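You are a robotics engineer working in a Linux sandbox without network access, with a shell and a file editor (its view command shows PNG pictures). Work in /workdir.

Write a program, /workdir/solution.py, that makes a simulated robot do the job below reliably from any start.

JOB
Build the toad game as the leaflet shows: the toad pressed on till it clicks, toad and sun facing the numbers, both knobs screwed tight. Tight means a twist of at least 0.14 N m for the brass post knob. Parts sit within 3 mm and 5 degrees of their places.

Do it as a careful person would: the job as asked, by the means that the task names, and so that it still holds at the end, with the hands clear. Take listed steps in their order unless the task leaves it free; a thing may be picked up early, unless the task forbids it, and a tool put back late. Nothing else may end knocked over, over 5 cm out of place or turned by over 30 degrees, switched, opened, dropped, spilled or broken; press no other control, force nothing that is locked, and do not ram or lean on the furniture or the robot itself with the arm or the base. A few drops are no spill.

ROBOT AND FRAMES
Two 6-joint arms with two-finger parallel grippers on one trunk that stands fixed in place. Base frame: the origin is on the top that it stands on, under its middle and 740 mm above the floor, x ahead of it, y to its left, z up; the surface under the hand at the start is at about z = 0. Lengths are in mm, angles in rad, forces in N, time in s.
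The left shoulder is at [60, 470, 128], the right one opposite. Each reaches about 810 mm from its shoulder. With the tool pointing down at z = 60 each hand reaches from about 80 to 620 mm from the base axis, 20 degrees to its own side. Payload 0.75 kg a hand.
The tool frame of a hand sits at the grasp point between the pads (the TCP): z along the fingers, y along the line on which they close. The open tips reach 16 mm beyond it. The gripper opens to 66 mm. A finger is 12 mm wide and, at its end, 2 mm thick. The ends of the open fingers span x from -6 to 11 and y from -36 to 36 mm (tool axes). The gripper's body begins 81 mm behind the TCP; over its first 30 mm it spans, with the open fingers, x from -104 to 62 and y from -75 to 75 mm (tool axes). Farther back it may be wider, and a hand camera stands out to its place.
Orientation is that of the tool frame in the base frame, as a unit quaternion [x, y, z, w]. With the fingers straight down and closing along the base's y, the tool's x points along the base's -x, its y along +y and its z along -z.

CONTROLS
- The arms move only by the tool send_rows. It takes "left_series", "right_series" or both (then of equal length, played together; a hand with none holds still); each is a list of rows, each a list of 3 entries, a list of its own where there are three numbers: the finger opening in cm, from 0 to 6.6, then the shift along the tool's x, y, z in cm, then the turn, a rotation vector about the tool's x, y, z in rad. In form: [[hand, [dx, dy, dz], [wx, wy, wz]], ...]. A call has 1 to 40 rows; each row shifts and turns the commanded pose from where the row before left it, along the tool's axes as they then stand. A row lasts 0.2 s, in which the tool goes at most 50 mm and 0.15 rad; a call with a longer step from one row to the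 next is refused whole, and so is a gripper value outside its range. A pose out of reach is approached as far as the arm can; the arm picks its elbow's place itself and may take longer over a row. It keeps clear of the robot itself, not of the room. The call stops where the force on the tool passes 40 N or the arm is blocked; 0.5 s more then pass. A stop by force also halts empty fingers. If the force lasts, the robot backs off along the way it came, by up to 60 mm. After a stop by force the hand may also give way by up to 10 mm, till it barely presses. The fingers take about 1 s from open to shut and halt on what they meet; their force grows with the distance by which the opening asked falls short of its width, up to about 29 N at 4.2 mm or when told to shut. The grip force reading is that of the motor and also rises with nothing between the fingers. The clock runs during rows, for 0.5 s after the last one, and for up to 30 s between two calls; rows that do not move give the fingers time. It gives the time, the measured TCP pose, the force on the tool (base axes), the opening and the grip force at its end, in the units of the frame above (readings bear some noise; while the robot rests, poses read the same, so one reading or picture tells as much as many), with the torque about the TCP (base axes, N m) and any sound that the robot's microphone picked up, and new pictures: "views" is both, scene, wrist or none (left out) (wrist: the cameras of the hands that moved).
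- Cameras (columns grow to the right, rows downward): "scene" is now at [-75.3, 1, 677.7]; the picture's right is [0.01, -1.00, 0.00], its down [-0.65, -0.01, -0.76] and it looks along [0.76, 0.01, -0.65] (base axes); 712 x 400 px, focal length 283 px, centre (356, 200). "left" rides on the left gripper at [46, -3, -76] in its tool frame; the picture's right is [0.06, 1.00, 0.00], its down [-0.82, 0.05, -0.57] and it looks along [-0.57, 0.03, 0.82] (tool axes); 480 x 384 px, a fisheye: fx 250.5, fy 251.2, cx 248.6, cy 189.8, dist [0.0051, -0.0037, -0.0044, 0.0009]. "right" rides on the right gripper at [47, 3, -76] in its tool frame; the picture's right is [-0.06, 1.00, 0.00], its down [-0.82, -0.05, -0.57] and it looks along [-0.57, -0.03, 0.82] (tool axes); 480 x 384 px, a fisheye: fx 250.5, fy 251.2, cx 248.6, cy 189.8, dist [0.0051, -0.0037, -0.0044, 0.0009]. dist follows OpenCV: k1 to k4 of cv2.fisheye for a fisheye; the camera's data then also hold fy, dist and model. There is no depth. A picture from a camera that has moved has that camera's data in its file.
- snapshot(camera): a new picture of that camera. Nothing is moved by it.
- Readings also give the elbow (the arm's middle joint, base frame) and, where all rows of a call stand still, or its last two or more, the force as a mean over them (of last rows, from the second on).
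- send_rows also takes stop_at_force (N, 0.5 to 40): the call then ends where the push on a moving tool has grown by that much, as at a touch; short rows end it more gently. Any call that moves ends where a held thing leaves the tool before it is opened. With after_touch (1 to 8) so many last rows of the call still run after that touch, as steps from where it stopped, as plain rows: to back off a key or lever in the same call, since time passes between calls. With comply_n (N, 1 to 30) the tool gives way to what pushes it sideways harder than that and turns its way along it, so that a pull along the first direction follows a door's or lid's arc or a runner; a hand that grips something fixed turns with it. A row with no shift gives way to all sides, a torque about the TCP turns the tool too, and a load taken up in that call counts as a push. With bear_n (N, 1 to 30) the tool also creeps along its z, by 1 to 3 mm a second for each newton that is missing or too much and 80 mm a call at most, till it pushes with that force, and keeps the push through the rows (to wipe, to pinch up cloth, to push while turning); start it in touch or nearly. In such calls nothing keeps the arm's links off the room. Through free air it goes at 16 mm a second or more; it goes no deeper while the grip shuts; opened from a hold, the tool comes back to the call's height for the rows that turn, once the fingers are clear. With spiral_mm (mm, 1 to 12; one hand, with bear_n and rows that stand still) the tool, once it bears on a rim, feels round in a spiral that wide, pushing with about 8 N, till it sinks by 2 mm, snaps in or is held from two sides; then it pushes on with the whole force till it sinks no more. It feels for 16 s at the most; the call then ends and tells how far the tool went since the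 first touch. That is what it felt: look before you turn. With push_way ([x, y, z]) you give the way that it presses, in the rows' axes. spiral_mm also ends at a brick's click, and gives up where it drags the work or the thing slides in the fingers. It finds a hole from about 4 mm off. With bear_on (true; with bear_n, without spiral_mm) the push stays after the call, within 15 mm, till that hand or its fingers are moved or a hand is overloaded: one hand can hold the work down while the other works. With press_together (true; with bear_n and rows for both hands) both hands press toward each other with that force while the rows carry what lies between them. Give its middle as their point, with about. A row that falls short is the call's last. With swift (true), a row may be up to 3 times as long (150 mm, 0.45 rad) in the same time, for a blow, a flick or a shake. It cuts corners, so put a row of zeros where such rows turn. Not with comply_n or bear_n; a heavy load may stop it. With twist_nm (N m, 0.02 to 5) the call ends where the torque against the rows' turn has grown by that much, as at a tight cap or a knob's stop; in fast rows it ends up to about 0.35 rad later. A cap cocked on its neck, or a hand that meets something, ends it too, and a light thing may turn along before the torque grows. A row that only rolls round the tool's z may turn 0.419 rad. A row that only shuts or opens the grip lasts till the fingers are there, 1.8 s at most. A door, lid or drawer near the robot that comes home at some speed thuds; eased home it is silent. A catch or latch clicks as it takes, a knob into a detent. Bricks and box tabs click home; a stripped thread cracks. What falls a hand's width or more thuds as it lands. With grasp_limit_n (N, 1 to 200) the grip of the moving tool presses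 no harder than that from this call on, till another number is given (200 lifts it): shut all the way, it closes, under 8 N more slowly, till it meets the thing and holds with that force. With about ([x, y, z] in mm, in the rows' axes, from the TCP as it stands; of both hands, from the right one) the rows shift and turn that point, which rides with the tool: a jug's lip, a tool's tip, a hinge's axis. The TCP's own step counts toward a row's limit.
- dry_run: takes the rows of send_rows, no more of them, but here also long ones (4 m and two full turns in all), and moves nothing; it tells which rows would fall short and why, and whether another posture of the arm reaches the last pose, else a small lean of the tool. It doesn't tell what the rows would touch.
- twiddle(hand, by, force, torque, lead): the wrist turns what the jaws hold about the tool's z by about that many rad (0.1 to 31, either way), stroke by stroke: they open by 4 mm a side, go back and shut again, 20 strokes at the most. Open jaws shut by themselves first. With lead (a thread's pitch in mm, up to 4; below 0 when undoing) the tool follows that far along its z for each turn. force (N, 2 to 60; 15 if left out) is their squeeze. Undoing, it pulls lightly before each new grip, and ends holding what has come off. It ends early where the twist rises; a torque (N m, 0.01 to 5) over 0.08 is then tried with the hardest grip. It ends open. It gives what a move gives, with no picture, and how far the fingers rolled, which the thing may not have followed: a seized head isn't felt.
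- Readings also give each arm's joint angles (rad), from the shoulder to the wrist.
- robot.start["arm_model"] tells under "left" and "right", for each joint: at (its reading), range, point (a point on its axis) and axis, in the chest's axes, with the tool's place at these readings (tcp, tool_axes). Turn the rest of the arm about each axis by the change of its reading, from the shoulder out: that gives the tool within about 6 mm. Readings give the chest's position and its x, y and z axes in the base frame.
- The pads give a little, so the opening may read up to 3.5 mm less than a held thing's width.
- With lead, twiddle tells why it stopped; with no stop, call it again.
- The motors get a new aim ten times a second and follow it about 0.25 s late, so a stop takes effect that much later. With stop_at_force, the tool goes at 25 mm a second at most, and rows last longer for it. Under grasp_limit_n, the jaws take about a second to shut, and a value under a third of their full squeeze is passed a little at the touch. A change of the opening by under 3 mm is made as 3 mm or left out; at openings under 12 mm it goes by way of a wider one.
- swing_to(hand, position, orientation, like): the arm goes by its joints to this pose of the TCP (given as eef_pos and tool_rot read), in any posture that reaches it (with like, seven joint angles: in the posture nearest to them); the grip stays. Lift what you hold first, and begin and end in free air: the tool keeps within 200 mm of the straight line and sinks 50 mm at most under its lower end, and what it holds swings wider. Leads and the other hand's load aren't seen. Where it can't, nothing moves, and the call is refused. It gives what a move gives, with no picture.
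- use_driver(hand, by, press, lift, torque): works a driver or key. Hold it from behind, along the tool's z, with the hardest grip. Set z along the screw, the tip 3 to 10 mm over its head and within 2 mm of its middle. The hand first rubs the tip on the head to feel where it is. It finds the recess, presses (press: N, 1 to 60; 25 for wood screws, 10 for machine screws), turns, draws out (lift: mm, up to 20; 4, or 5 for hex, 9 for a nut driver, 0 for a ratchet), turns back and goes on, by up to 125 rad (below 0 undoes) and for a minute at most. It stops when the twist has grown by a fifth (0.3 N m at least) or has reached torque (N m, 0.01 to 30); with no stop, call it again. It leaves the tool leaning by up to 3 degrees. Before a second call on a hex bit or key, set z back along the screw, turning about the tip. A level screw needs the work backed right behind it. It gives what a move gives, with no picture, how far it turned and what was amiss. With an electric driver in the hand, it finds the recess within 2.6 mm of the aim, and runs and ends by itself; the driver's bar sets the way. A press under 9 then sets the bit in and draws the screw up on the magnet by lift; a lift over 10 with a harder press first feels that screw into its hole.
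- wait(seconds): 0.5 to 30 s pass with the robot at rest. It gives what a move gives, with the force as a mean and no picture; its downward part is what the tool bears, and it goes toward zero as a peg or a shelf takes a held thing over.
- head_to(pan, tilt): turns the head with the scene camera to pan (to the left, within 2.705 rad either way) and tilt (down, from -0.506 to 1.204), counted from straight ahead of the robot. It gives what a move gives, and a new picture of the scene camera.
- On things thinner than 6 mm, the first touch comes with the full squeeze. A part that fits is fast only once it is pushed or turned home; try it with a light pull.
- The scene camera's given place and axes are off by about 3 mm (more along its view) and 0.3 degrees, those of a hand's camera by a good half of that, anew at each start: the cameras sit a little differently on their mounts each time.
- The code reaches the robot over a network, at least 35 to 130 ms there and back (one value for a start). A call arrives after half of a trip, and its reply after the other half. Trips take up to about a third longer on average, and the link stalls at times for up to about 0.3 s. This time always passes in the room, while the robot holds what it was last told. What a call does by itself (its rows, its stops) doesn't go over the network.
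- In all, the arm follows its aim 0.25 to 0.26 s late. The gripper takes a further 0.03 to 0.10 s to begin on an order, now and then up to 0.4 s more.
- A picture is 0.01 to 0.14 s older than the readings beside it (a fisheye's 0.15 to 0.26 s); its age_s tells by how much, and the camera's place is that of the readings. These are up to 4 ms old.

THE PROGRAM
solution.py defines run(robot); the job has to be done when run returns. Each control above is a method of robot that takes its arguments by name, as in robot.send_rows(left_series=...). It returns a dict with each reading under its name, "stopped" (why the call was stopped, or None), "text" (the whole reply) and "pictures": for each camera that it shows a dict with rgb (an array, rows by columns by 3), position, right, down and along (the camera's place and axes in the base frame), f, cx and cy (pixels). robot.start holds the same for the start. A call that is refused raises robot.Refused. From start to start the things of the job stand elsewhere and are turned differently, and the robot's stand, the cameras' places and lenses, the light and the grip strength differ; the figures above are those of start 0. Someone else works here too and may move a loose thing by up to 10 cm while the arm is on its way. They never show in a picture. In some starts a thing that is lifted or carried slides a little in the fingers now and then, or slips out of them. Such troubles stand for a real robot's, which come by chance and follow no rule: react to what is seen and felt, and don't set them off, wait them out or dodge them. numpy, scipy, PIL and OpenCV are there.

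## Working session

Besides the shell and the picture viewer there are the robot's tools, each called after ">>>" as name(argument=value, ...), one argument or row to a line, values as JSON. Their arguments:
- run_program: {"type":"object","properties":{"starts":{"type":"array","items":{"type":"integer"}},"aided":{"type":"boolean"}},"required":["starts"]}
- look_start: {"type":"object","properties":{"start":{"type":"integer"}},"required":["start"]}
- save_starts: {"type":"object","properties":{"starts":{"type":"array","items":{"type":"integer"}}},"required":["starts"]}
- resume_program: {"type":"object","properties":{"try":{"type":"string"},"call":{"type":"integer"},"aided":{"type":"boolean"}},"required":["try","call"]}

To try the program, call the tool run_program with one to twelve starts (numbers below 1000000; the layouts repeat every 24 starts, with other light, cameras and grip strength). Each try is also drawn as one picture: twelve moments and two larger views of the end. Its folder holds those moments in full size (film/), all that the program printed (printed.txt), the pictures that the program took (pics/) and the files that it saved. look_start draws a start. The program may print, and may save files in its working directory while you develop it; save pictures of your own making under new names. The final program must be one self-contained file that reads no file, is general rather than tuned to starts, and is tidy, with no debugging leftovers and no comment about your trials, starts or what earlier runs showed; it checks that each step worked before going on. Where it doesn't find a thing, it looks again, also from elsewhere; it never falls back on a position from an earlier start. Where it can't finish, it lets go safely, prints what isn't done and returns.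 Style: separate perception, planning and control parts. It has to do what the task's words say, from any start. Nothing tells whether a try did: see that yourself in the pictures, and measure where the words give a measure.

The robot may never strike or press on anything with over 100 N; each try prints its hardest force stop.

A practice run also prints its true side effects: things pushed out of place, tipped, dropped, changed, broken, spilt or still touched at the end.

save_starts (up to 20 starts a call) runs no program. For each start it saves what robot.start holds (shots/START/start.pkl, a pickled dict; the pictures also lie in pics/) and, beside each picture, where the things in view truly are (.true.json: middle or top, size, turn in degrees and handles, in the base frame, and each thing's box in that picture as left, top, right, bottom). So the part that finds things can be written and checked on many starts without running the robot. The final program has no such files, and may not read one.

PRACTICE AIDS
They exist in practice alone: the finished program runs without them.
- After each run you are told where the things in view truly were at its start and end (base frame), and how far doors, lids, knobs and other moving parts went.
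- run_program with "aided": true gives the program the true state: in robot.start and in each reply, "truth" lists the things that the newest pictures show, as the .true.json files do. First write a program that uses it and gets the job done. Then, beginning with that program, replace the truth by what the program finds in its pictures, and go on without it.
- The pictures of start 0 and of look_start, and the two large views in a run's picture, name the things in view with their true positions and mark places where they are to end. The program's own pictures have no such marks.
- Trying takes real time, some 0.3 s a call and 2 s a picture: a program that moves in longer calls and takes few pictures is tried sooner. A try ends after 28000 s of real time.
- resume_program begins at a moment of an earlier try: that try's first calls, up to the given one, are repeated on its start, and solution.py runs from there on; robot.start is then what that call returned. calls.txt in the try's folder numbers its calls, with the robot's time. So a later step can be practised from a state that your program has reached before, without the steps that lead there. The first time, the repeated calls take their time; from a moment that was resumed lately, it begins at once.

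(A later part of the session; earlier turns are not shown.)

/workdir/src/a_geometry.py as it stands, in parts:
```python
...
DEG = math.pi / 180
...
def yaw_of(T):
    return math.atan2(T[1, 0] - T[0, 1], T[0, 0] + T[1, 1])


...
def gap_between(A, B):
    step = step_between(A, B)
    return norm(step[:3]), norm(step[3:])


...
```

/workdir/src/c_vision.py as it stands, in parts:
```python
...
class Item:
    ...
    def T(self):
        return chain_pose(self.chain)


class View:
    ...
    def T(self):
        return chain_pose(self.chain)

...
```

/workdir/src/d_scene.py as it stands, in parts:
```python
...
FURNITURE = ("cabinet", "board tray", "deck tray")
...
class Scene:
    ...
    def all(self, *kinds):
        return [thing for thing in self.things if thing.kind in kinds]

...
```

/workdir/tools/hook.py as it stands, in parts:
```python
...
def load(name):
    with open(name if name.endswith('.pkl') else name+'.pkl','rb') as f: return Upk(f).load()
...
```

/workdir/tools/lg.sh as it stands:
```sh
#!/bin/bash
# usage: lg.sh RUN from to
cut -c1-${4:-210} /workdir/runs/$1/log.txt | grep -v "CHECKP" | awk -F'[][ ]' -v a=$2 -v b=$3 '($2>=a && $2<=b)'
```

View /workdir/view/a.png

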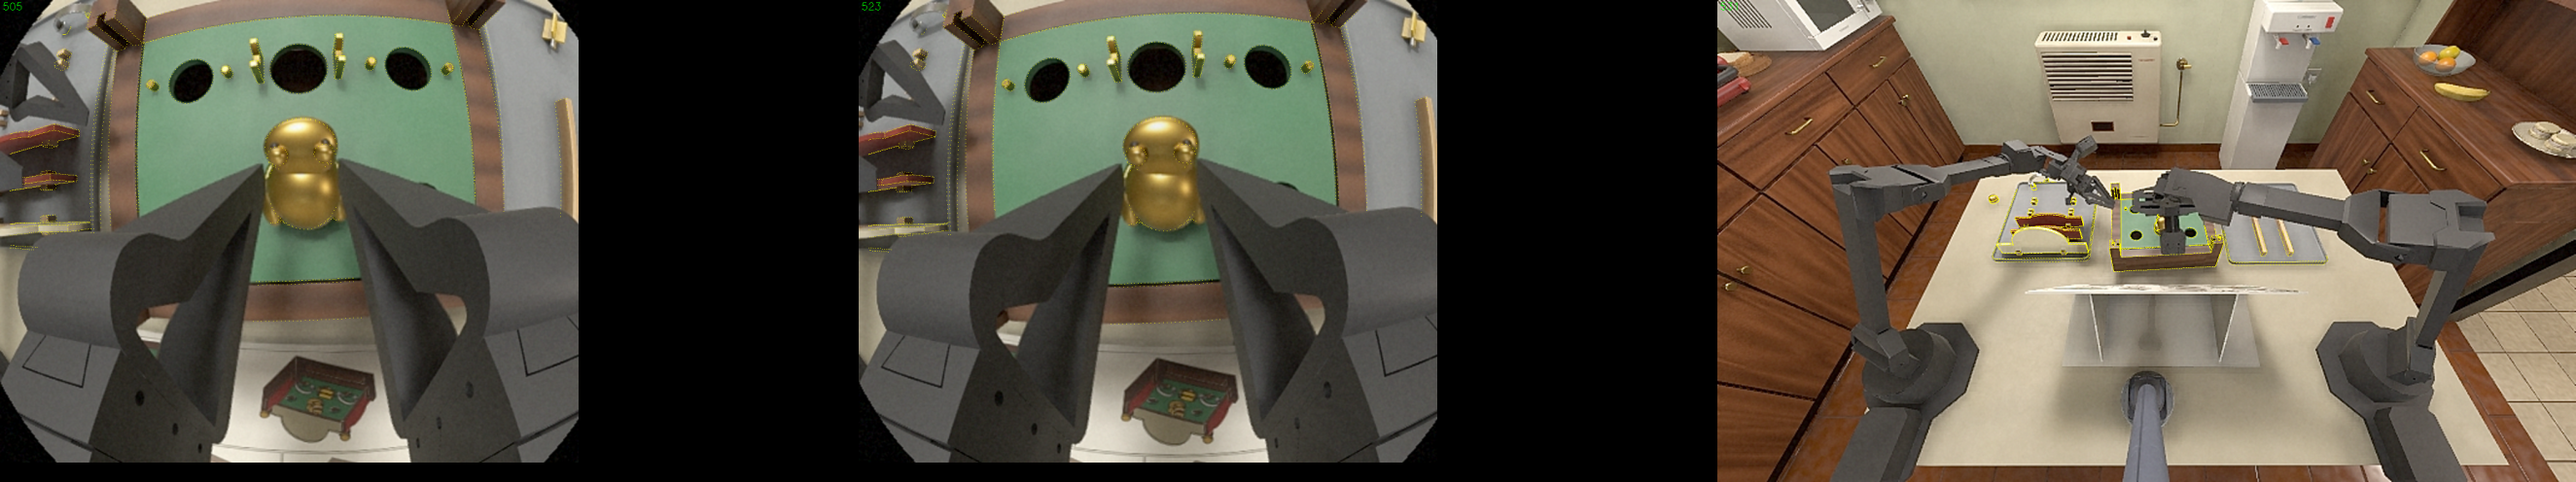

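```bash
cd /workdir; for r in runs/05[123]_start*; do echo $r $(grep -h " pull " $r/log.txt | sed 's/.*pull \([0-9]*\) .*crowd \([0-9]*\).*/\1:\2/' | tr '\n' ' '); done; cat tools/sim.py; cat /tmp/all.txt | cut -c1-200 | head -60
```

```text
runs/051_start154 15:28 20:9
runs/051_start160 26:0 15:0
runs/052_start161 18:5 22:4
runs/052_start162 15:0
runs/052_start167 20:1 15:17
runs/052_start170 20:0 15:6 16:3
runs/052_start173 5:0
runs/052_start180 6:0
runs/053_start192
runs/053_start195 13:0
runs/053_start198
runs/053_start199 17:15 17:3
runs/053_start200 27:3 19:3
runs/053_start203 3:0
runs/053_start205 23:6 15:10
runs/053_start206 28:2 15:0
runs/053_start207
runs/053_start212 21:17 18:5
runs/053_start213
runs/053_start214
# kinematic stand-in for the robot: tests planning and control flow without vision
exec(open('/workdir/tools/mv.py').read())
class Kin:
    class Refused(Exception): pass
    def __init__(s,n):
        s.start=pickle.load(open(f'/workdir/shots/{n}/start.pkl','rb')); s.sides=('left','right'); s.t=0; s.n=0; s.pics=0
        s.L={h:Linkage(np.add(s.start['chest position'],s.start['arm_model'][h]['point'][1])) for h in s.sides}
        s.cmd={h:tool_of(s.start,h) for h in s.sides}; s.q={h:s.L[h].joints(s.cmd[h],False) for h in s.sides}; s.w={h:66.0 for h in s.sides}; s.width={h:23.8 for h in s.sides}; s.twist=0; s.turns=0
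    def go(s,h):
        q=s.L[h].joints(s.cmd[h],False); a=Arm.__new__(Arm); a.linkage=s.L[h]; a.bias=0; sag,fr=a.lags(q); q=q+sag; s.q[h]=np.clip(s.q[h],q-fr,q+fr)
        if np.any(s.q[h]<JOINT_LOW-0.12) or np.any(s.q[h]>JOINT_HIGH+0.12): s.bad.add('%s %s'%(h,np.round(s.q[h],1)))
    bad=set()
    def reply(s,text='',stopped=None):
        r=dict(text=text,stopped=stopped,t=s.t); s.n+=1
        for h in s.sides:
            T=s.L[h].tool(s.q[h]); r.update({h+'_eef_pos':T[:3,3],h+'_tool_rot':Rotation.from_matrix(T[:3,:3]).as_quat(),h+'_grip_width':s.w[h],h+'_force':[0,0,0],h+'_ft_torque':-s.twist*T[:3,2]})
        return r
    def wait(s,seconds): s.t+=seconds; return s.reply()
    def head_to(s,**k): return s.reply()
    def swing_to(s,hand,position,orientation,like): s.cmd[hand]=pose(Rotation.from_quat(orientation).as_matrix(),position); s.go(hand); s.t+=1; return s.reply()
    def send_rows(s,left_series=None,right_series=None,**k):
        for h,rows in zip(s.sides,(left_series,right_series)):
            for w,d,r in rows or ():
                assert norm(d)<=5 and norm(r)<=(0.15 if norm(d)+norm(r[:2])>0 else 0.419) and 0<=w<=6.6,(w,d,r)
                s.cmd[h]=s.cmd[h]@step_pose(np.r_[np.multiply(d,10),r]); s.go(h); s.w[h]=10*w if w else s.width[h]
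        s.t+=0.5+0.2*len(left_series or right_series); stop=None
        if 'twist_nm' in k:
            s.turns+=1
            if s.turns%10 in (9,0): stop='twist'; s.twist=0.3
        return s.reply('heard: snap' if 'bear_n' in k else '',stop)
def world(n):
    R=Kin(n); st=Station(R,Scene()); J=Job(st,Planner(st.scene,st.arms)); DEV['J']=J; R.bad=set()
    J.scene.things=[Thing(k,T) for k,T,tilt in layout(n)]
    for t in J.scene.things:
        if t.kind not in FURNITURE+('leaflet',):
            o=[u for u in J.scene.all('board tray','deck tray') if np.all(np.abs(apply(inv(u.T),t.middle)[:2])<(127,147))]
            if o: t.pass_to(o[0],SETTLED)
    J.parts=J.scene.all(*[s.kind for s in STEPS]); J.site=J.planner.work_site()
    for s in STEPS: J.open_places[s.kind]=J.open_places[s.kind][:len(J.scene.all(s.kind))]
    return J,R
def _look(s,arm=None):
    s.robot.pics+=1; s.robot.t+=1; arm=arm or s.arms[0]
    return View(arm.picture,arm.chain+[arm.mount],[t.as_now() for t in s.scene.things],arm.blind(),arm.free)
Station.look=_look; Scene.refine=lambda *a,**k:[]; Scene.evidence=staticmethod(lambda *a:(0.9,0.9)); Scene.locate=lambda *a,**k:(0.9,0.9); Scene.find_near=lambda *a:True
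wrap_method(Fitter,'take',before=lambda s,th,hold:s.station.robot.width.update({hold.arm.side:hold.grasp.width}))
wrap_method(Fastener,'stroke',lambda r,s,arm,k,spot,gently:k.put(spot.T@shift(z=1)))
wrap_method(Fitter,'check_seat',before=lambda s,th,spot:th.put(spot.T))
RNG=np.random.default_rng(int(os.environ.get('SEED',0)))
def _jolt(r,s,th,hold):
    g=th.carrier.link; g.set(g.T@step_pose(RNG.normal(size=6)*np.r_[1.2,0.2,1.5,0.5*DEG,(3 if th.kind in SMALL else 1.5)*DEG,0.5*DEG]))
wrap_method(Fitter,'take',_jolt)
OUT=[]
def note(x): OUT.append(x); V and builtins.print('   ',x,flush=True)
V=False; G['print']=lambda *a:note('!!'+' '.join(map(str,a)))
wrap_method(Planner,'next_pull',lambda r,s,goal:note('pull%d/c%.0f'%(len(r[0]),s.crowding(r[0]).max())))
wrap_method(Fitter,'take',before=lambda s,th,hold:note('%s:%s%s'%(th.kind[:4],hold.arm.side[0].upper(),'h' if th.held else '')+(' '+G2(hold.grasp)+P(th.T) if V else '')))
wrap_method(Fitter,'observe',lambda r,s,*a,**k:len(r)<1+k.get('count',2) and note('views%d'%len(r)))
wrap_method(Fastener,'screw',lambda r,s,k,spot:0)
wrap_method(Planner,'roll_room',lambda r,s,arm,*a:min(r[0]+r[1],9)<4 and note('room%.1f'%(r[0]+r[1])))
Job.ATTEMPTS=2
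def whole(n,only=None):
    J,R=world(n); OUT.clear(); t0=time.time()
    try:
        J.persist(J.set_cabinet)
        for step in STEPS if only is None else ():
            J.take_step(step)
        J.clear_hands()
    except Trouble as e: note('STOP')
    builtins.print(n,np.round(J.site[:2,3]),' '.join(OUT),'| calls',R.n+R.pics,'pics',R.pics,'t %.0f cpu %.0f'%(R.t,time.time()-t0),list(R.bad)[:3] or '',flush=True)
    return J
if __name__=='__main__':
    V='v' in sys.argv
    for n in [int(a) for a in sys.argv[1:] if a.isdigit()]: whole(n,'drag' if 'drag' in sys.argv else None)
0 [430.  11.] divi:L divi:L divi:Rh deck:R knob:R knob:L views1 toad:R whee:R views1 whee:R brid:L brid:L sun :L side:L side:L side:Rh knob:R room2.9 knob:L | calls 753 pics 213 t 1110 cpu 80 
1 [430. -45.] divi:L divi:L divi:Rh deck:R knob:R knob:L views1 toad:R whee:R brid:L brid:L brid:R sun :L side:L side:L side:Rh knob:R room3.0 knob:L | calls 786 pics 220 t 1211 cpu 89 
2 [470. -43.] divi:L divi:L divi:Rh deck:R knob:R knob:L toad:R whee:R brid:L brid:L brid:R sun :L side:L side:L side:Rh knob:L knob:R room2.8 | calls 781 pics 219 t 1214 cpu 138 
3 [430. -44.] divi:L divi:L divi:Rh deck:R knob:R knob:L views1 toad:R whee:R brid:L brid:L brid:R sun :L side:L side:L side:Rh knob:R knob:L | calls 767 pics 215 t 1175 cpu 92 
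4 [440.  55.] divi:L divi:L deck:R knob:R knob:L toad:R whee:R whee:L brid:L brid:L sun :L side:L side:L side:Rh knob:L room3.1 knob:R | calls 778 pics 219 t 1199 cpu 108 
5 [430.  56.] divi:L divi:L deck:R knob:R knob:L toad:R toad:L whee:R brid:L brid:L sun :L side:L side:L side:Rh knob:L knob:R | calls 757 pics 214 t 1149 cpu 97 
6 [430.  60.] divi:L divi:L deck:R knob:R knob:L toad:R whee:R whee:L brid:L brid:L sun :L side:L side:L side:Rh knob:L knob:R | calls 761 pics 216 t 1146 cpu 91 
7 [430.  12.] divi:L divi:L deck:R knob:R knob:L toad:R whee:R brid:L brid:L sun :L side:L side:L side:Rh knob:L knob:R room2.9 | calls 746 pics 212 t 1149 cpu 70 
8 [430. -45.] divi:L divi:L divi:Rh deck:R knob:R knob:L views1 toad:R whee:R brid:L brid:L brid:R sun :L side:L side:L side:Rh knob:L | calls 656 pics 194 t 995 cpu 42 
9 [430.  69.] divi:L divi:L deck:R knob:R knob:L toad:R toad:L whee:R whee:L brid:L brid:L sun :L side:L side:L side:Rh knob:L knob:R | calls 792 pics 221 t 1225 cpu 83 
10 [430.  50.] divi:L divi:L deck:R knob:R knob:L views1 toad:R whee:R brid:L brid:L sun :L side:L side:L side:Rh knob:L knob:R | calls 743 pics 210 t 1151 cpu 69 
11 [430.  12.] divi:L divi:L divi:Rh deck:R knob:R knob:L views1 toad:R whee:R brid:L brid:L sun :L side:L side:L side:Rh knob:R room3.0 knob:L | calls 719 pics 206 t 1075 cpu 60 
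12 [430.   6.] divi:L divi:L divi:Rh deck:R knob:R knob:L views1 toad:R toad:R whee:R brid:L brid:L sun :L side:L side:L side:Rh knob:R knob:L | calls 759 pics 214 t 1169 cpu 92 
13 [430. -44.] divi:L divi:L divi:Rh deck:R knob:R knob:L views1 toad:R whee:R brid:L brid:L brid:R sun :L side:L side:L side:Rh knob:L knob:R room2.7 | calls 778 pics 217 t 1199 cpu 71 
14 [430. -43.] divi:L divi:L divi:Rh deck:R knob:R knob:L toad:R whee:R brid:L brid:L brid:R sun :L side:L side:L side:Rh knob:R knob:L | calls 774 pics 218 t 1177 cpu 138 
15 [430.  54.] divi:L divi:L deck:R knob:R knob:L toad:R whee:R whee:L brid:L brid:L sun :L side:L side:L side:Rh knob:L knob:R | calls 767 pics 216 t 1176 cpu 91 
16 [430.  76.] divi:L divi:L deck:R knob:R knob:L views1 toad:R whee:R whee:L brid:L brid:L sun :L side:L side:L side:Rh knob:L knob:R room1.9 | calls 760 pics 215 t 1143 cpu 77 
17 [430. -50.] divi:L divi:L divi:Rh deck:R knob:R knob:L toad:R whee:R brid:L brid:L brid:R sun :L side:L side:L side:Rh knob:R knob:L room2.8 | calls 778 pics 218 t 1196 cpu 124 
18 [430.  40.] divi:L divi:L deck:R knob:R knob:L views1 toad:R whee:R brid:L brid:L sun :L side:L side:L side:Rh knob:L knob:R room2.8 | calls 729 pics 207 t 1132 cpu 69 
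19 [430. -42.] divi:L divi:L divi:Rh deck:R knob:R knob:L toad:R brid:L brid:L brid:R sun :L side:L side:L side:Rh knob:L room2.8 knob:R views1 knob:R room2.9 | calls 762 pics 209 t 1177 cpu 127 
20 [430.  -4.] divi:L divi:L deck:R knob:R knob:L views1 toad:R whee:R brid:L brid:L sun :L side:L side:L side:Rh knob:R room3.1 knob:L | calls 736 pics 210 t 1119 cpu 63 
21 [430.  13.] divi:L divi:L deck:R knob:R knob:L toad:R whee:R brid:L brid:L sun :L side:L side:L side:Rh knob:L knob:R | calls 734 pics 211 t 1110 cpu 69 
22 [430. -45.] divi:L divi:L divi:Rh deck:R knob:R knob:L views1 toad:R whee:R brid:L brid:L brid:R sun :L side:L side:L side:Rh knob:R room3.0 knob:L | calls 759 pics 214 t 1157 cpu 103 
23 [430. -42.] divi:L divi:L divi:Rh deck:R knob:R knob:L views1 toad:R whee:R brid:L brid:L brid:R sun :L side:L side:L side:Rh knob:R knob:L room1.2 | calls 775 pics 217 t 1181 cpu 97 
```

```bash
cd /workdir; cat > /tmp/a3.py <<'E'
exec(open('/workdir/tools/mv.py').read())
for run in sys.argv[1:]:
    print(run)
    cs=sorted(int(f.split('/c')[-1][:-4]) for f in glob.glob(f'/workdir/runs/{run}/c*.pkl') if f.split('/c')[-1][:-4].isdigit())
    last={}
    for c in cs[1:]:
        J=load(f'/workdir/runs/{run}/c{c}')
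        out=[]
        for t in J.scene.all(*FURNITURE):
            if t.kind not in last or gap_between(last[t.kind],t.T)[0]>3: out.append('%s (%.0f %.0f %.0f)'%(t.kind,*t.T[:2,3],yaw_of(t.T)/DEG)); last[t.kind]=t.T
        if out: print('  ',c,*out)
E
python3 /tmp/a3.py 053_start200 053_start212 053_start199 053_start205 051_start154 052_start167; grep -h " pull " runs/053_start200/log.txt runs/053_start212/log.txt | cut -c1-260;  grep -h "find_near" runs/053_start200/log.txt runs/053_start212/log.txt | cut -c1-260
```

```text
053_start200
   45 cabinet (458 -45 -159) deck tray (470 -351 89) board tray (478 255 90)
   79 cabinet (423 -42 93) deck tray (472 -348 90) board tray (492 279 90)
   283 board tray (491 282 90)
   350 board tray (495 283 90)
   407 board tray (492 284 89)
   927 deck tray (476 -348 88)
   1009 board tray (493 282 89)
   1307 deck tray (472 -348 89) board tray (491 279 88)
053_start212
   44 cabinet (498 -8 -171) deck tray (468 -295 90) board tray (511 291 90)
   77 cabinet (430 5 93) board tray (530 320 90)
   167 deck tray (469 -292 90)
   286 deck tray (471 -298 90)
   358 deck tray (471 -294 90) board tray (530 324 90)
   427 board tray (533 324 90)
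   552 board tray (531 322 91)
   614 deck tray (469 -292 90)
   720 deck tray (469 -295 90)
   1611 board tray (527 318 90)
053_start199
   46 cabinet (560 -2 160) deck tray (509 -280 90) board tray (525 307 90)
   79 cabinet (425 16 92) deck tray (509 -284 90) board tray (533 323 90)
   367 board tray (532 326 89)
   610 deck tray (506 -285 90)
   750 deck tray (511 -284 91)
053_start205
   47 cabinet (479 -77 174) deck tray (540 -350 90) board tray (529 253 90)
   79 cabinet (426 -48 90) board tray (537 265 89)
   181 cabinet (432 -49 89)
   294 deck tray (544 -350 89)
   573 deck tray (540 -348 89)
   691 deck tray (543 -351 89)
051_start154
   45 cabinet (476 36 178) deck tray (501 -228 88) board tray (535 336 84)
   81 cabinet (427 57 93) deck tray (493 -251 89) board tray (547 354 84)
   170 deck tray (497 -251 89)
   269 deck tray (492 -253 88)
   346 deck tray (494 -249 89)
   406 deck tray (494 -253 90)
   487 deck tray (493 -249 90)
   575 deck tray (494 -253 89)
   1195 cabinet (426 54 93)
052_start167
   46 cabinet (470 -42 167) deck tray (524 -345 90) board tray (520 266 87)
   78 cabinet (430 -40 89) board tray (527 280 88)
   185 board tray (525 277 88)
   297 board tray (523 282 89)
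   390 deck tray (521 -343 90)
   525 board tray (529 278 87)
   588 board tray (524 280 87)
   1340 board tray (521 280 88)
[46 133 288] pull 27 (460.0 -48.0 0.0 | 0.0 0.0 101.9) goal (430.0 -48.0 0.0 | 0.0 0.0 90.0) crowd 3 ['(121.9 -98.0 94.5 | 180.0 20.0 -0.0)', '(122.1 98.0 94.5 | 180.0 20.0 180.0)']
[61 178 921] pull 19 (430.0 -48.0 0.0 | 0.0 0.0 90.0) goal (430.0 -48.0 0.0 | 0.0 0.0 90.0) crowd 3 ['(122.0 101.0 94.0 | -180.0 0.0 -90.0)', '(-119.0 98.0 94.0 | 180.0 0.0 180.0)']
[45 153 889] pull 21 (505.0 -2.4 0.0 | 0.0 0.0 113.7) goal (430.0 -2.4 0.0 | 0.0 0.0 90.0) crowd 17 ['(121.9 -98.0 94.5 | 180.0 20.0 -0.0)', '(122.0 100.1 94.3 | 180.0 35.0 90.0)']
[61 210 941] pull 18 (430.0 -2.4 0.0 | 0.0 0.0 90.0) goal (430.0 -2.4 0.0 | 0.0 0.0 90.0) crowd 5 ['(122.0 101.0 94.0 | -180.0 0.0 -90.0)', '(-122.0 97.9 94.5 | 180.0 20.0 90.0)']
[61 178 918] find_near cabinet True (488.9 -20.7 0.0 | 0.0 0.0 135.1) [0.89 0.78]
[79 219 973] find_near cabinet True (423.1 -42.5 0.0 | 0.0 0.0 92.6) [0.94 0.76]
[61 210 940] find_near cabinet True (517.9 19.3 0.0 | 0.0 0.0 125.6) [0.86 0.73]
[77 245 986] find_near cabinet True (430.5 4.5 0.0 | 0.0 0.0 93.4) [0.88 0.76]
[291 543 1560] find_near leaflet True (180.0 0.6 0.0 | 0.0 0.0 92.7) [0.84 1.  ]
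```

```bash
cd /workdir; tools/lg.sh 053_start200 45 80 200; tools/lg.sh 053_start212 44 78 200; tools/lg.sh 053_start199 44 80 200; ls runs/053_start200/film runs/053_start200/v0[4-7]*.png
```

```text
[45 133 252] search bridge True (594.3 189.4 5.0 | 0.0 0.0 89.4) [0.77 0.91]
[45 133 273] search bridge True (636.9 335.7 2.7 | -1.2 7.6 -35.6) [0.75 0.94]
[45 133 274]   true cabinet [452.0, -42.0, 59.0] -159.0 0 [0.0, 117.0] believed (458.3 -45.0 0.0 | 0.0 0.0 -159.2) [458. -45.  58.]
[45 133 274]   true deck [420.0, -345.0, 40.0] 90.0 0 [23.0, 57.0] believed (422.4 -347.2 23.0 | 0.0 0.0 89.1) [ 422. -347.   40.]
[45 133 274]   true deck tray [470.0, -345.0, 12.0] 90.0 0 [0.0, 23.0] believed (470.3 -350.8 0.0 | 0.0 0.0 89.3) [ 470. -351.   12.]
[45 133 274]   true board tray [470.0, 255.0, 10.0] 90.0 0 [0.0, 19.0] believed (477.5 254.8 -0.0 | 0.0 -0.0 89.7) [478. 255.   9.]
[45 133 274]   true sun board [348.0, 255.0, 58.0] 90.0 0 [5.0, 111.0] believed (356.2 255.4 5.0 | 0.0 -0.0 89.4) [356. 255.  58.]
[45 133 274]   true side board [394.0, 255.0, 32.0] 90.0 0 [5.0, 59.0] believed (401.9 255.1 5.0 | 0.0 -0.0 89.6) [402. 255.  32.]
[45 133 274]   true side board [440.0, 255.0, 32.0] 90.0 0 [5.0, 59.0] believed (448.5 254.8 5.0 | 0.0 -0.0 89.5) [449. 255.  32.]
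[45 133 274]   true divider [486.0, 255.0, 28.0] 90.0 0 [5.0, 51.0] believed (495.0 254.6 5.0 | 0.0 -0.0 89.5) [495. 255.  28.]
[45 133 274]   true divider [532.0, 255.0, 28.0] 90.0 0 [5.0, 51.0] believed (541.5 254.8 5.0 | 0.0 -0.0 89.3) [541. 255.  28.]
[45 133 274]   true toad [569.0, -263.0, 34.0] 90.0 0 [5.0, 62.0] believed (569.0 -266.1 5.0 | 0.0 0.0 88.6) [ 572. -266.   33.]
[45 133 274]   true wheel [585.0, -323.0, 16.0] 151.0 0 [5.0, 27.0] believed (587.9 -327.0 5.0 | 0.0 0.0 150.6) [ 588. -327.   16.]
[45 133 274]   true knob [497.0, -503.0, 9.0] -28.0 0 [0.0, 19.0] believed (497.9 -507.0 0.0 | 0.0 0.0 -0.1) [ 498. -507.    9.]
[45 133 274]   true knob [585.0, -410.0, 14.0] 90.0 0 [5.0, 24.0] believed (587.0 -415.4 5.2 | -3.3 -1.1 0.1) [ 587. -415.   14.]
[45 133 274]   true bridge [585.0, 195.0, 23.0] 90.0 0 [5.0, 42.0] believed (594.3 189.4 5.0 | 0.0 0.0 89.4) [594. 189.  23.]
[45 133 274]   true bridge [628.0, 336.0, 22.0] -37.0 6 [0.0, 43.0] believed (636.9 335.7 2.7 | -1.2 7.6 -35.6) [639. 335.  21.]
[45 133 274] ===== set_cabinet ()
[46 133 287] table [('cabinet', 0.93), ('deck tray', 0.95), ('leaflet', 0.86), ('board tray', 0.95)]
[46 133 288] pull 27 (460.0 -48.0 0.0 | 0.0 0.0 101.9) goal (430.0 -48.0 0.0 | 0.0 0.0 90.0) crowd 3 ['(121.9 -98.0 94.5 | 180.0 20.0 -0.0)', '(122.1 98.0 94.5 | 180.0 20.0 180.0)']
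[56 165 893] fingers 0 [23.9, 23.9]
[57 172 910] REPLY send_rows stopped in row 30 (left hand): the held thing left the tool; the commanded pose is now the measured one | ["left joints allow a turn about the tool's z of: [2.269, -3.665]
[61 178 918] find_near cabinet True (488.9 -20.7 0.0 | 0.0 0.0 135.1) [0.89 0.78]
[61 178 921] pull 19 (430.0 -48.0 0.0 | 0.0 0.0 90.0) goal (430.0 -48.0 0.0 | 0.0 0.0 90.0) crowd 3 ['(122.0 101.0 94.0 | -180.0 0.0 -90.0)', '(-119.0 98.0 94.0 | 180.0 0.0 180.0)']
[74 209 956] fingers 0 [23.9, 23.9]
[79 219 973] find_near cabinet True (423.1 -42.5 0.0 | 0.0 0.0 92.6) [0.94 0.76]
[79 219 973] ===== build_in divider
[80 219 975] table [('cabinet', 0.93), ('deck tray', 0.95), ('leaflet', 0.86), ('board tray', 0.9)]
[80 219 976] ROUTE divider left fit 3.0 pad[ 0  0 34] lean30 w6 (421.4 -7.6 10.0 | -0.0 0.0 -177.4) None
[80 219 976] ROUTE divider left hand over 10.0 pad[45  0 34] lean45 w6 (400.9 7.5 180.8 | -33.2 -10.0 109.6) pad[ 0  0 34] lean15 w6
[80 219 976] ROUTE divider left fit 3.2 pad[ 0  0 34] lean30 w6 (421.4 -7.6 10.0 | -0.0 0.0 -177.4) None
[80 219 976] ROUTE divider left hand over 10.1 pad[45  0 34] lean45 w6 (400.9 7.5 180.8 | -33.2 -10.0 109.6) pad[ 0  0 34] lean15 w6
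[80 219 976] ROUTE divider left fit 3.0 pad[ 0  0 34] lean30 w6 (421.4 -7.6 10.0 | -0.0 0.0 -177.4) None
[44 153 865] search bridge True (626.1 227.9 5.0 | 0.0 0.0 90.1) [0.78 0.95]
[44 153 874] search bridge True (623.9 377.4 5.0 | 0.0 0.0 38.8) [0.68 0.83]
[44 153 874]   true cabinet [499.0, -9.0, 59.0] -171.0 0 [0.0, 117.0] believed (497.8 -8.2 0.0 | -0.0 0.0 -171.2) [498.  -8.  58.]
[44 153 874]   true deck [420.0, -295.0, 40.0] 90.0 0 [23.0, 57.0] believed (419.5 -295.2 23.0 | 0.0 -0.0 89.9) [ 420. -295.   40.]
[44 153 874]   true deck tray [470.0, -295.0, 12.0] 90.0 0 [0.0, 23.0] believed (467.5 -295.4 0.0 | 0.0 -0.0 90.1) [ 468. -295.   12.]
[44 153 874]   true board tray [514.0, 287.0, 10.0] 89.0 0 [0.0, 19.0] believed (510.7 290.7 -0.0 | 0.0 -0.0 89.6) [511. 291.   9.]
[44 153 874]   true sun board [392.0, 289.0, 58.0] 89.0 0 [5.0, 111.0] believed (388.0 291.2 5.0 | 0.0 -0.0 89.6) [388. 291.  58.]
[44 153 874]   true side board [438.0, 288.0, 32.0] 89.0 0 [5.0, 59.0] believed (434.9 291.1 5.0 | -0.0 -0.0 89.3) [435. 291.  32.]
[44 153 874]   true side board [484.0, 287.0, 32.0] 89.0 0 [5.0, 59.0] believed (481.1 290.1 5.0 | -0.0 -0.0 89.3) [481. 290.  32.]
[44 153 874]   true divider [530.0, 287.0, 28.0] 89.0 0 [5.0, 51.0] believed (527.7 290.5 5.0 | 0.0 -0.0 89.3) [528. 290.  28.]
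[44 153 874]   true divider [576.0, 286.0, 28.0] 89.0 0 [5.0, 51.0] believed (574.1 289.7 5.0 | 0.0 -0.0 89.3) [574. 290.  28.]
[44 153 874]   true toad [569.0, -213.0, 34.0] 90.0 0 [5.0, 62.0] believed (565.0 -211.5 5.0 | 0.0 0.0 91.0) [ 568. -211.   33.]
[44 153 874]   true wheel [565.0, -295.0, 16.0] 90.0 0 [5.0, 27.0] believed (564.8 -294.7 5.0 | 0.0 0.0 -89.6) [ 565. -295.   16.]
[44 153 874]   true knob [584.0, -390.0, 14.0] 158.0 0 [5.0, 24.0] believed (584.6 -390.7 6.0 | -3.8 -1.2 -0.2) [ 584. -390.   15.]
[44 153 874]   true knob [455.0, -453.0, 9.0] 107.0 0 [0.0, 19.0] believed (452.2 -455.5 0.0 | 0.0 0.0 0.1) [ 452. -456.    9.]
[44 153 874]   true bridge [628.0, 225.0, 23.0] 89.0 0 [5.0, 42.0] believed (626.1 227.9 5.0 | 0.0 0.0 90.1) [626. 228.  23.]
[44 153 874]   true bridge [626.0, 374.0, 23.0] -142.0 0 [5.0, 42.0] believed (623.9 377.4 5.0 | 0.0 0.0 38.8) [624. 377.  23.]
[44 153 874] ===== set_cabinet ()
[45 153 888] table [('cabinet', 0.91), ('deck tray', 0.92), ('leaflet', 0.84), ('board tray', 0.92)]
[45 153 889] pull 21 (505.0 -2.4 0.0 | 0.0 0.0 113.7) goal (430.0 -2.4 0.0 | 0.0 0.0 90.0) crowd 17 ['(121.9 -98.0 94.5 | 180.0 20.0 -0.0)', '(122.0 100.1 94.3 | 180.0 35.0 90.0)']
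[56 199 917] fingers 0 [23.8, 23.8]
[61 210 940] find_near cabinet True (517.9 19.3 0.0 | 0.0 0.0 125.6) [0.86 0.73]
[61 210 941] pull 18 (430.0 -2.4 0.0 | 0.0 0.0 90.0) goal (430.0 -2.4 0.0 | 0.0 0.0 90.0) crowd 5 ['(122.0 101.0 94.0 | -180.0 0.0 -90.0)', '(-122.0 97.9 94.5 | 180.0 20.0 90.0)']
[72 236 969] fingers 0 [23.8, 23.8]
[77 245 986] find_near cabinet True (430.5 4.5 0.0 | 0.0 0.0 93.4) [0.88 0.76]
[77 245 987] ===== build_in divider
[78 245 989] table [('cabinet', 0.88), ('deck tray', 0.91), ('leaflet', 0.86), ('board tray', 0.89)]
[78 245 989] ROUTE divider left fit 1.5 pad[ 0  0 34] lean15 w6 (428.1 39.5 10.0 | 0.0 -0.0 -176.6) None
[78 245 989] ROUTE divider left fit 7.3 pad[ 0  0 34] lean30 w6 (432.2 -30.4 10.0 | 0.0 -0.0 -176.6) None
[78 245 989] ROUTE divider left fit 2.1 pad[ 0  0 34] lean15 w6 (428.1 39.5 10.0 | 0.0 -0.0 -176.6) None
[78 245 989] ROUTE divider left fit 7.7 pad[ 0  0 34] lean30 w6 (432.2 -30.4 10.0 | 0.0 -0.0 -176.6) None
[78 245 989] ROUTE divider left fit 1.5 pad[ 0  0 34] lean15 w6 (428.1 39.5 10.0 | 0.0 -0.0 -176.6) None
[46 161 891] search bridge True (689.7 403.9 0.0 | 0.0 0.0 -90.3) [0.77 0.98]
[46 161 914] search bridge True (641.3 246.7 5.0 | 0.0 0.0 -89.5) [0.77 0.89]
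[46 161 914]   true cabinet [555.0, -2.0, 59.0] 160.0 0 [0.0, 117.0] believed (560.3 -2.0 0.0 | -0.0 0.0 160.2) [560.  -2.  58.]
[46 161 914]   true deck [456.0, -281.0, 40.0] 90.0 0 [23.0, 57.0] believed (461.5 -280.1 23.0 | -0.0 0.0 89.9) [ 462. -280.   40.]
[46 161 914]   true deck tray [506.0, -281.0, 12.0] 90.0 0 [0.0, 23.0] believed (508.6 -280.0 0.0 | -0.0 0.0 90.0) [ 509. -280.   12.]
[46 161 914]   true board tray [520.0, 305.0, 10.0] 90.0 0 [0.0, 19.0] believed (524.8 307.2 -0.0 | 0.0 0.0 89.8) [525. 307.   9.]
[46 161 914]   true sun board [398.0, 305.0, 58.0] 90.0 0 [5.0, 111.0] believed (402.7 308.4 5.0 | 0.0 0.0 90.6) [403. 308.  58.]
[46 161 914]   true side board [444.0, 305.0, 32.0] 90.0 0 [5.0, 59.0] believed (448.7 308.4 5.0 | 0.0 0.0 90.4) [449. 308.  32.]
[46 161 914]   true side board [490.0, 305.0, 32.0] 90.0 0 [5.0, 59.0] believed (494.9 308.1 5.0 | 0.0 0.0 90.4) [495. 308.  32.]
[46 161 914]   true divider [536.0, 305.0, 28.0] 90.0 0 [5.0, 51.0] believed (541.4 308.1 5.0 | 0.0 0.0 90.3) [541. 308.  28.]
[46 161 914]   true divider [582.0, 305.0, 28.0] 90.0 0 [5.0, 51.0] believed (587.9 308.0 5.0 | 0.0 0.0 90.1) [588. 308.  28.]
[46 161 914]   true toad [605.0, -199.0, 34.0] 90.0 0 [5.0, 62.0] believed (606.4 -198.7 5.0 | 0.0 0.0 89.3) [ 609. -199.   33.]
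[46 161 914]   true wheel [632.0, -341.0, 16.0] -59.0 0 [5.0, 27.0] believed (637.6 -340.2 5.0 | 0.0 0.0 120.9) [ 638. -340.   16.]
[46 161 914]   true knob [517.0, -442.0, 9.0] 95.0 0 [0.0, 19.0] believed (521.4 -442.2 0.0 | 0.0 0.0 0.0) [ 521. -442.    9.]
[46 161 914]   true knob [576.0, -381.0, 14.0] 90.0 0 [5.0, 24.0] believed (581.3 -380.4 5.1 | -0.8 3.3 -0.5) [ 582. -380.   14.]
[46 161 914]   true bridge [681.0, 400.0, 18.0] -90.0 0 [0.0, 37.0] believed (689.7 403.9 0.0 | 0.0 0.0 -90.3) [690. 404.  18.]
[46 161 914]   true bridge [635.0, 245.0, 23.0] 90.0 0 [5.0, 42.0] believed (641.3 246.7 5.0 | 0.0 0.0 -89.5) [641. 247.  23.]
[46 161 914] ===== set_cabinet ()
[47 161 917] table [('cabinet', 0.92), ('deck tray', 0.95), ('leaflet', 0.65), ('board tray', 0.96)]
[47 161 920] pull 17 (490.0 13.6 0.0 | 0.0 0.0 121.2) goal (430.0 13.6 0.0 | 0.0 0.0 90.0) crowd 15 ['(122.0 -95.0 94.0 | -180.0 0.0 -90.0)', '(122.0 100.1 94.3 | 180.0 35.0 90.0)']
[58 194 955] fingers 0 [23.9, 23.9]
[63 204 978] find_near cabinet True (505.5 20.3 0.0 | 0.0 0.0 125.5) [0.9  0.75]
[63 204 979] pull 17 (430.0 13.6 0.0 | 0.0 0.0 90.0) goal (430.0 13.6 0.0 | 0.0 0.0 90.0) crowd 3 ['(122.0 101.0 94.0 | -180.0 0.0 -90.0)', '(-119.0 98.0 94.0 | 180.0 0.0 180.0)']
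[74 229 1004] fingers 0 [23.9, 23.9]
[79 238 1019] find_near cabinet True (424.6 16.3 0.0 | 0.0 0.0 92.4) [0.94 0.74]
[79 238 1019] ===== build_in divider
[80 238 1022] table [('cabinet', 0.94), ('deck tray', 0.96), ('leaflet', 0.68), ('board tray', 0.93)]
[80 238 1022] ROUTE divider left fit 1.2 pad[ 0  0 34] lean15 w6 (423.0 51.3 10.0 | 0.0 0.0 -177.6) None
[80 238 1022] ROUTE divider left fit 3.8 pad[ 0  0 34] lean30 w6 (426.0 -18.6 10.0 | 0.0 0.0 -177.6) None
[80 238 1022] ROUTE divider left fit 1.9 pad[ 0  0 34] lean15 w6 (423.0 51.3 10.0 | 0.0 0.0 -177.6) None
[80 238 1022] ROUTE divider left fit 4.2 pad[ 0  0 34] lean30 w6 (426.0 -18.6 10.0 | 0.0 0.0 -177.6) None
[80 238 1022] ROUTE divider left fit 1.2 pad[ 0  0 34] lean15 w6 (423.0 51.3 10.0 | 0.0 0.0 -177.6) None
runs/053_start200/v042.png
runs/053_start200/v045.png
runs/053_start200/v046.png
runs/053_start200/v051.png
runs/053_start200/v052.png
runs/053_start200/v061.png
runs/053_start200/v069.png
runs/053_start200/v070.png
runs/053_start200/v079.png

runs/053_start200/film:
00_0s.png
01_59s.png
02_191s.png
03_278s.png
04_508s.png
05_708s.png
06_924s.png
07_1047s.png
08_1368s.png
09_1572s.png
10_1938s.png
11_2091s.png
```

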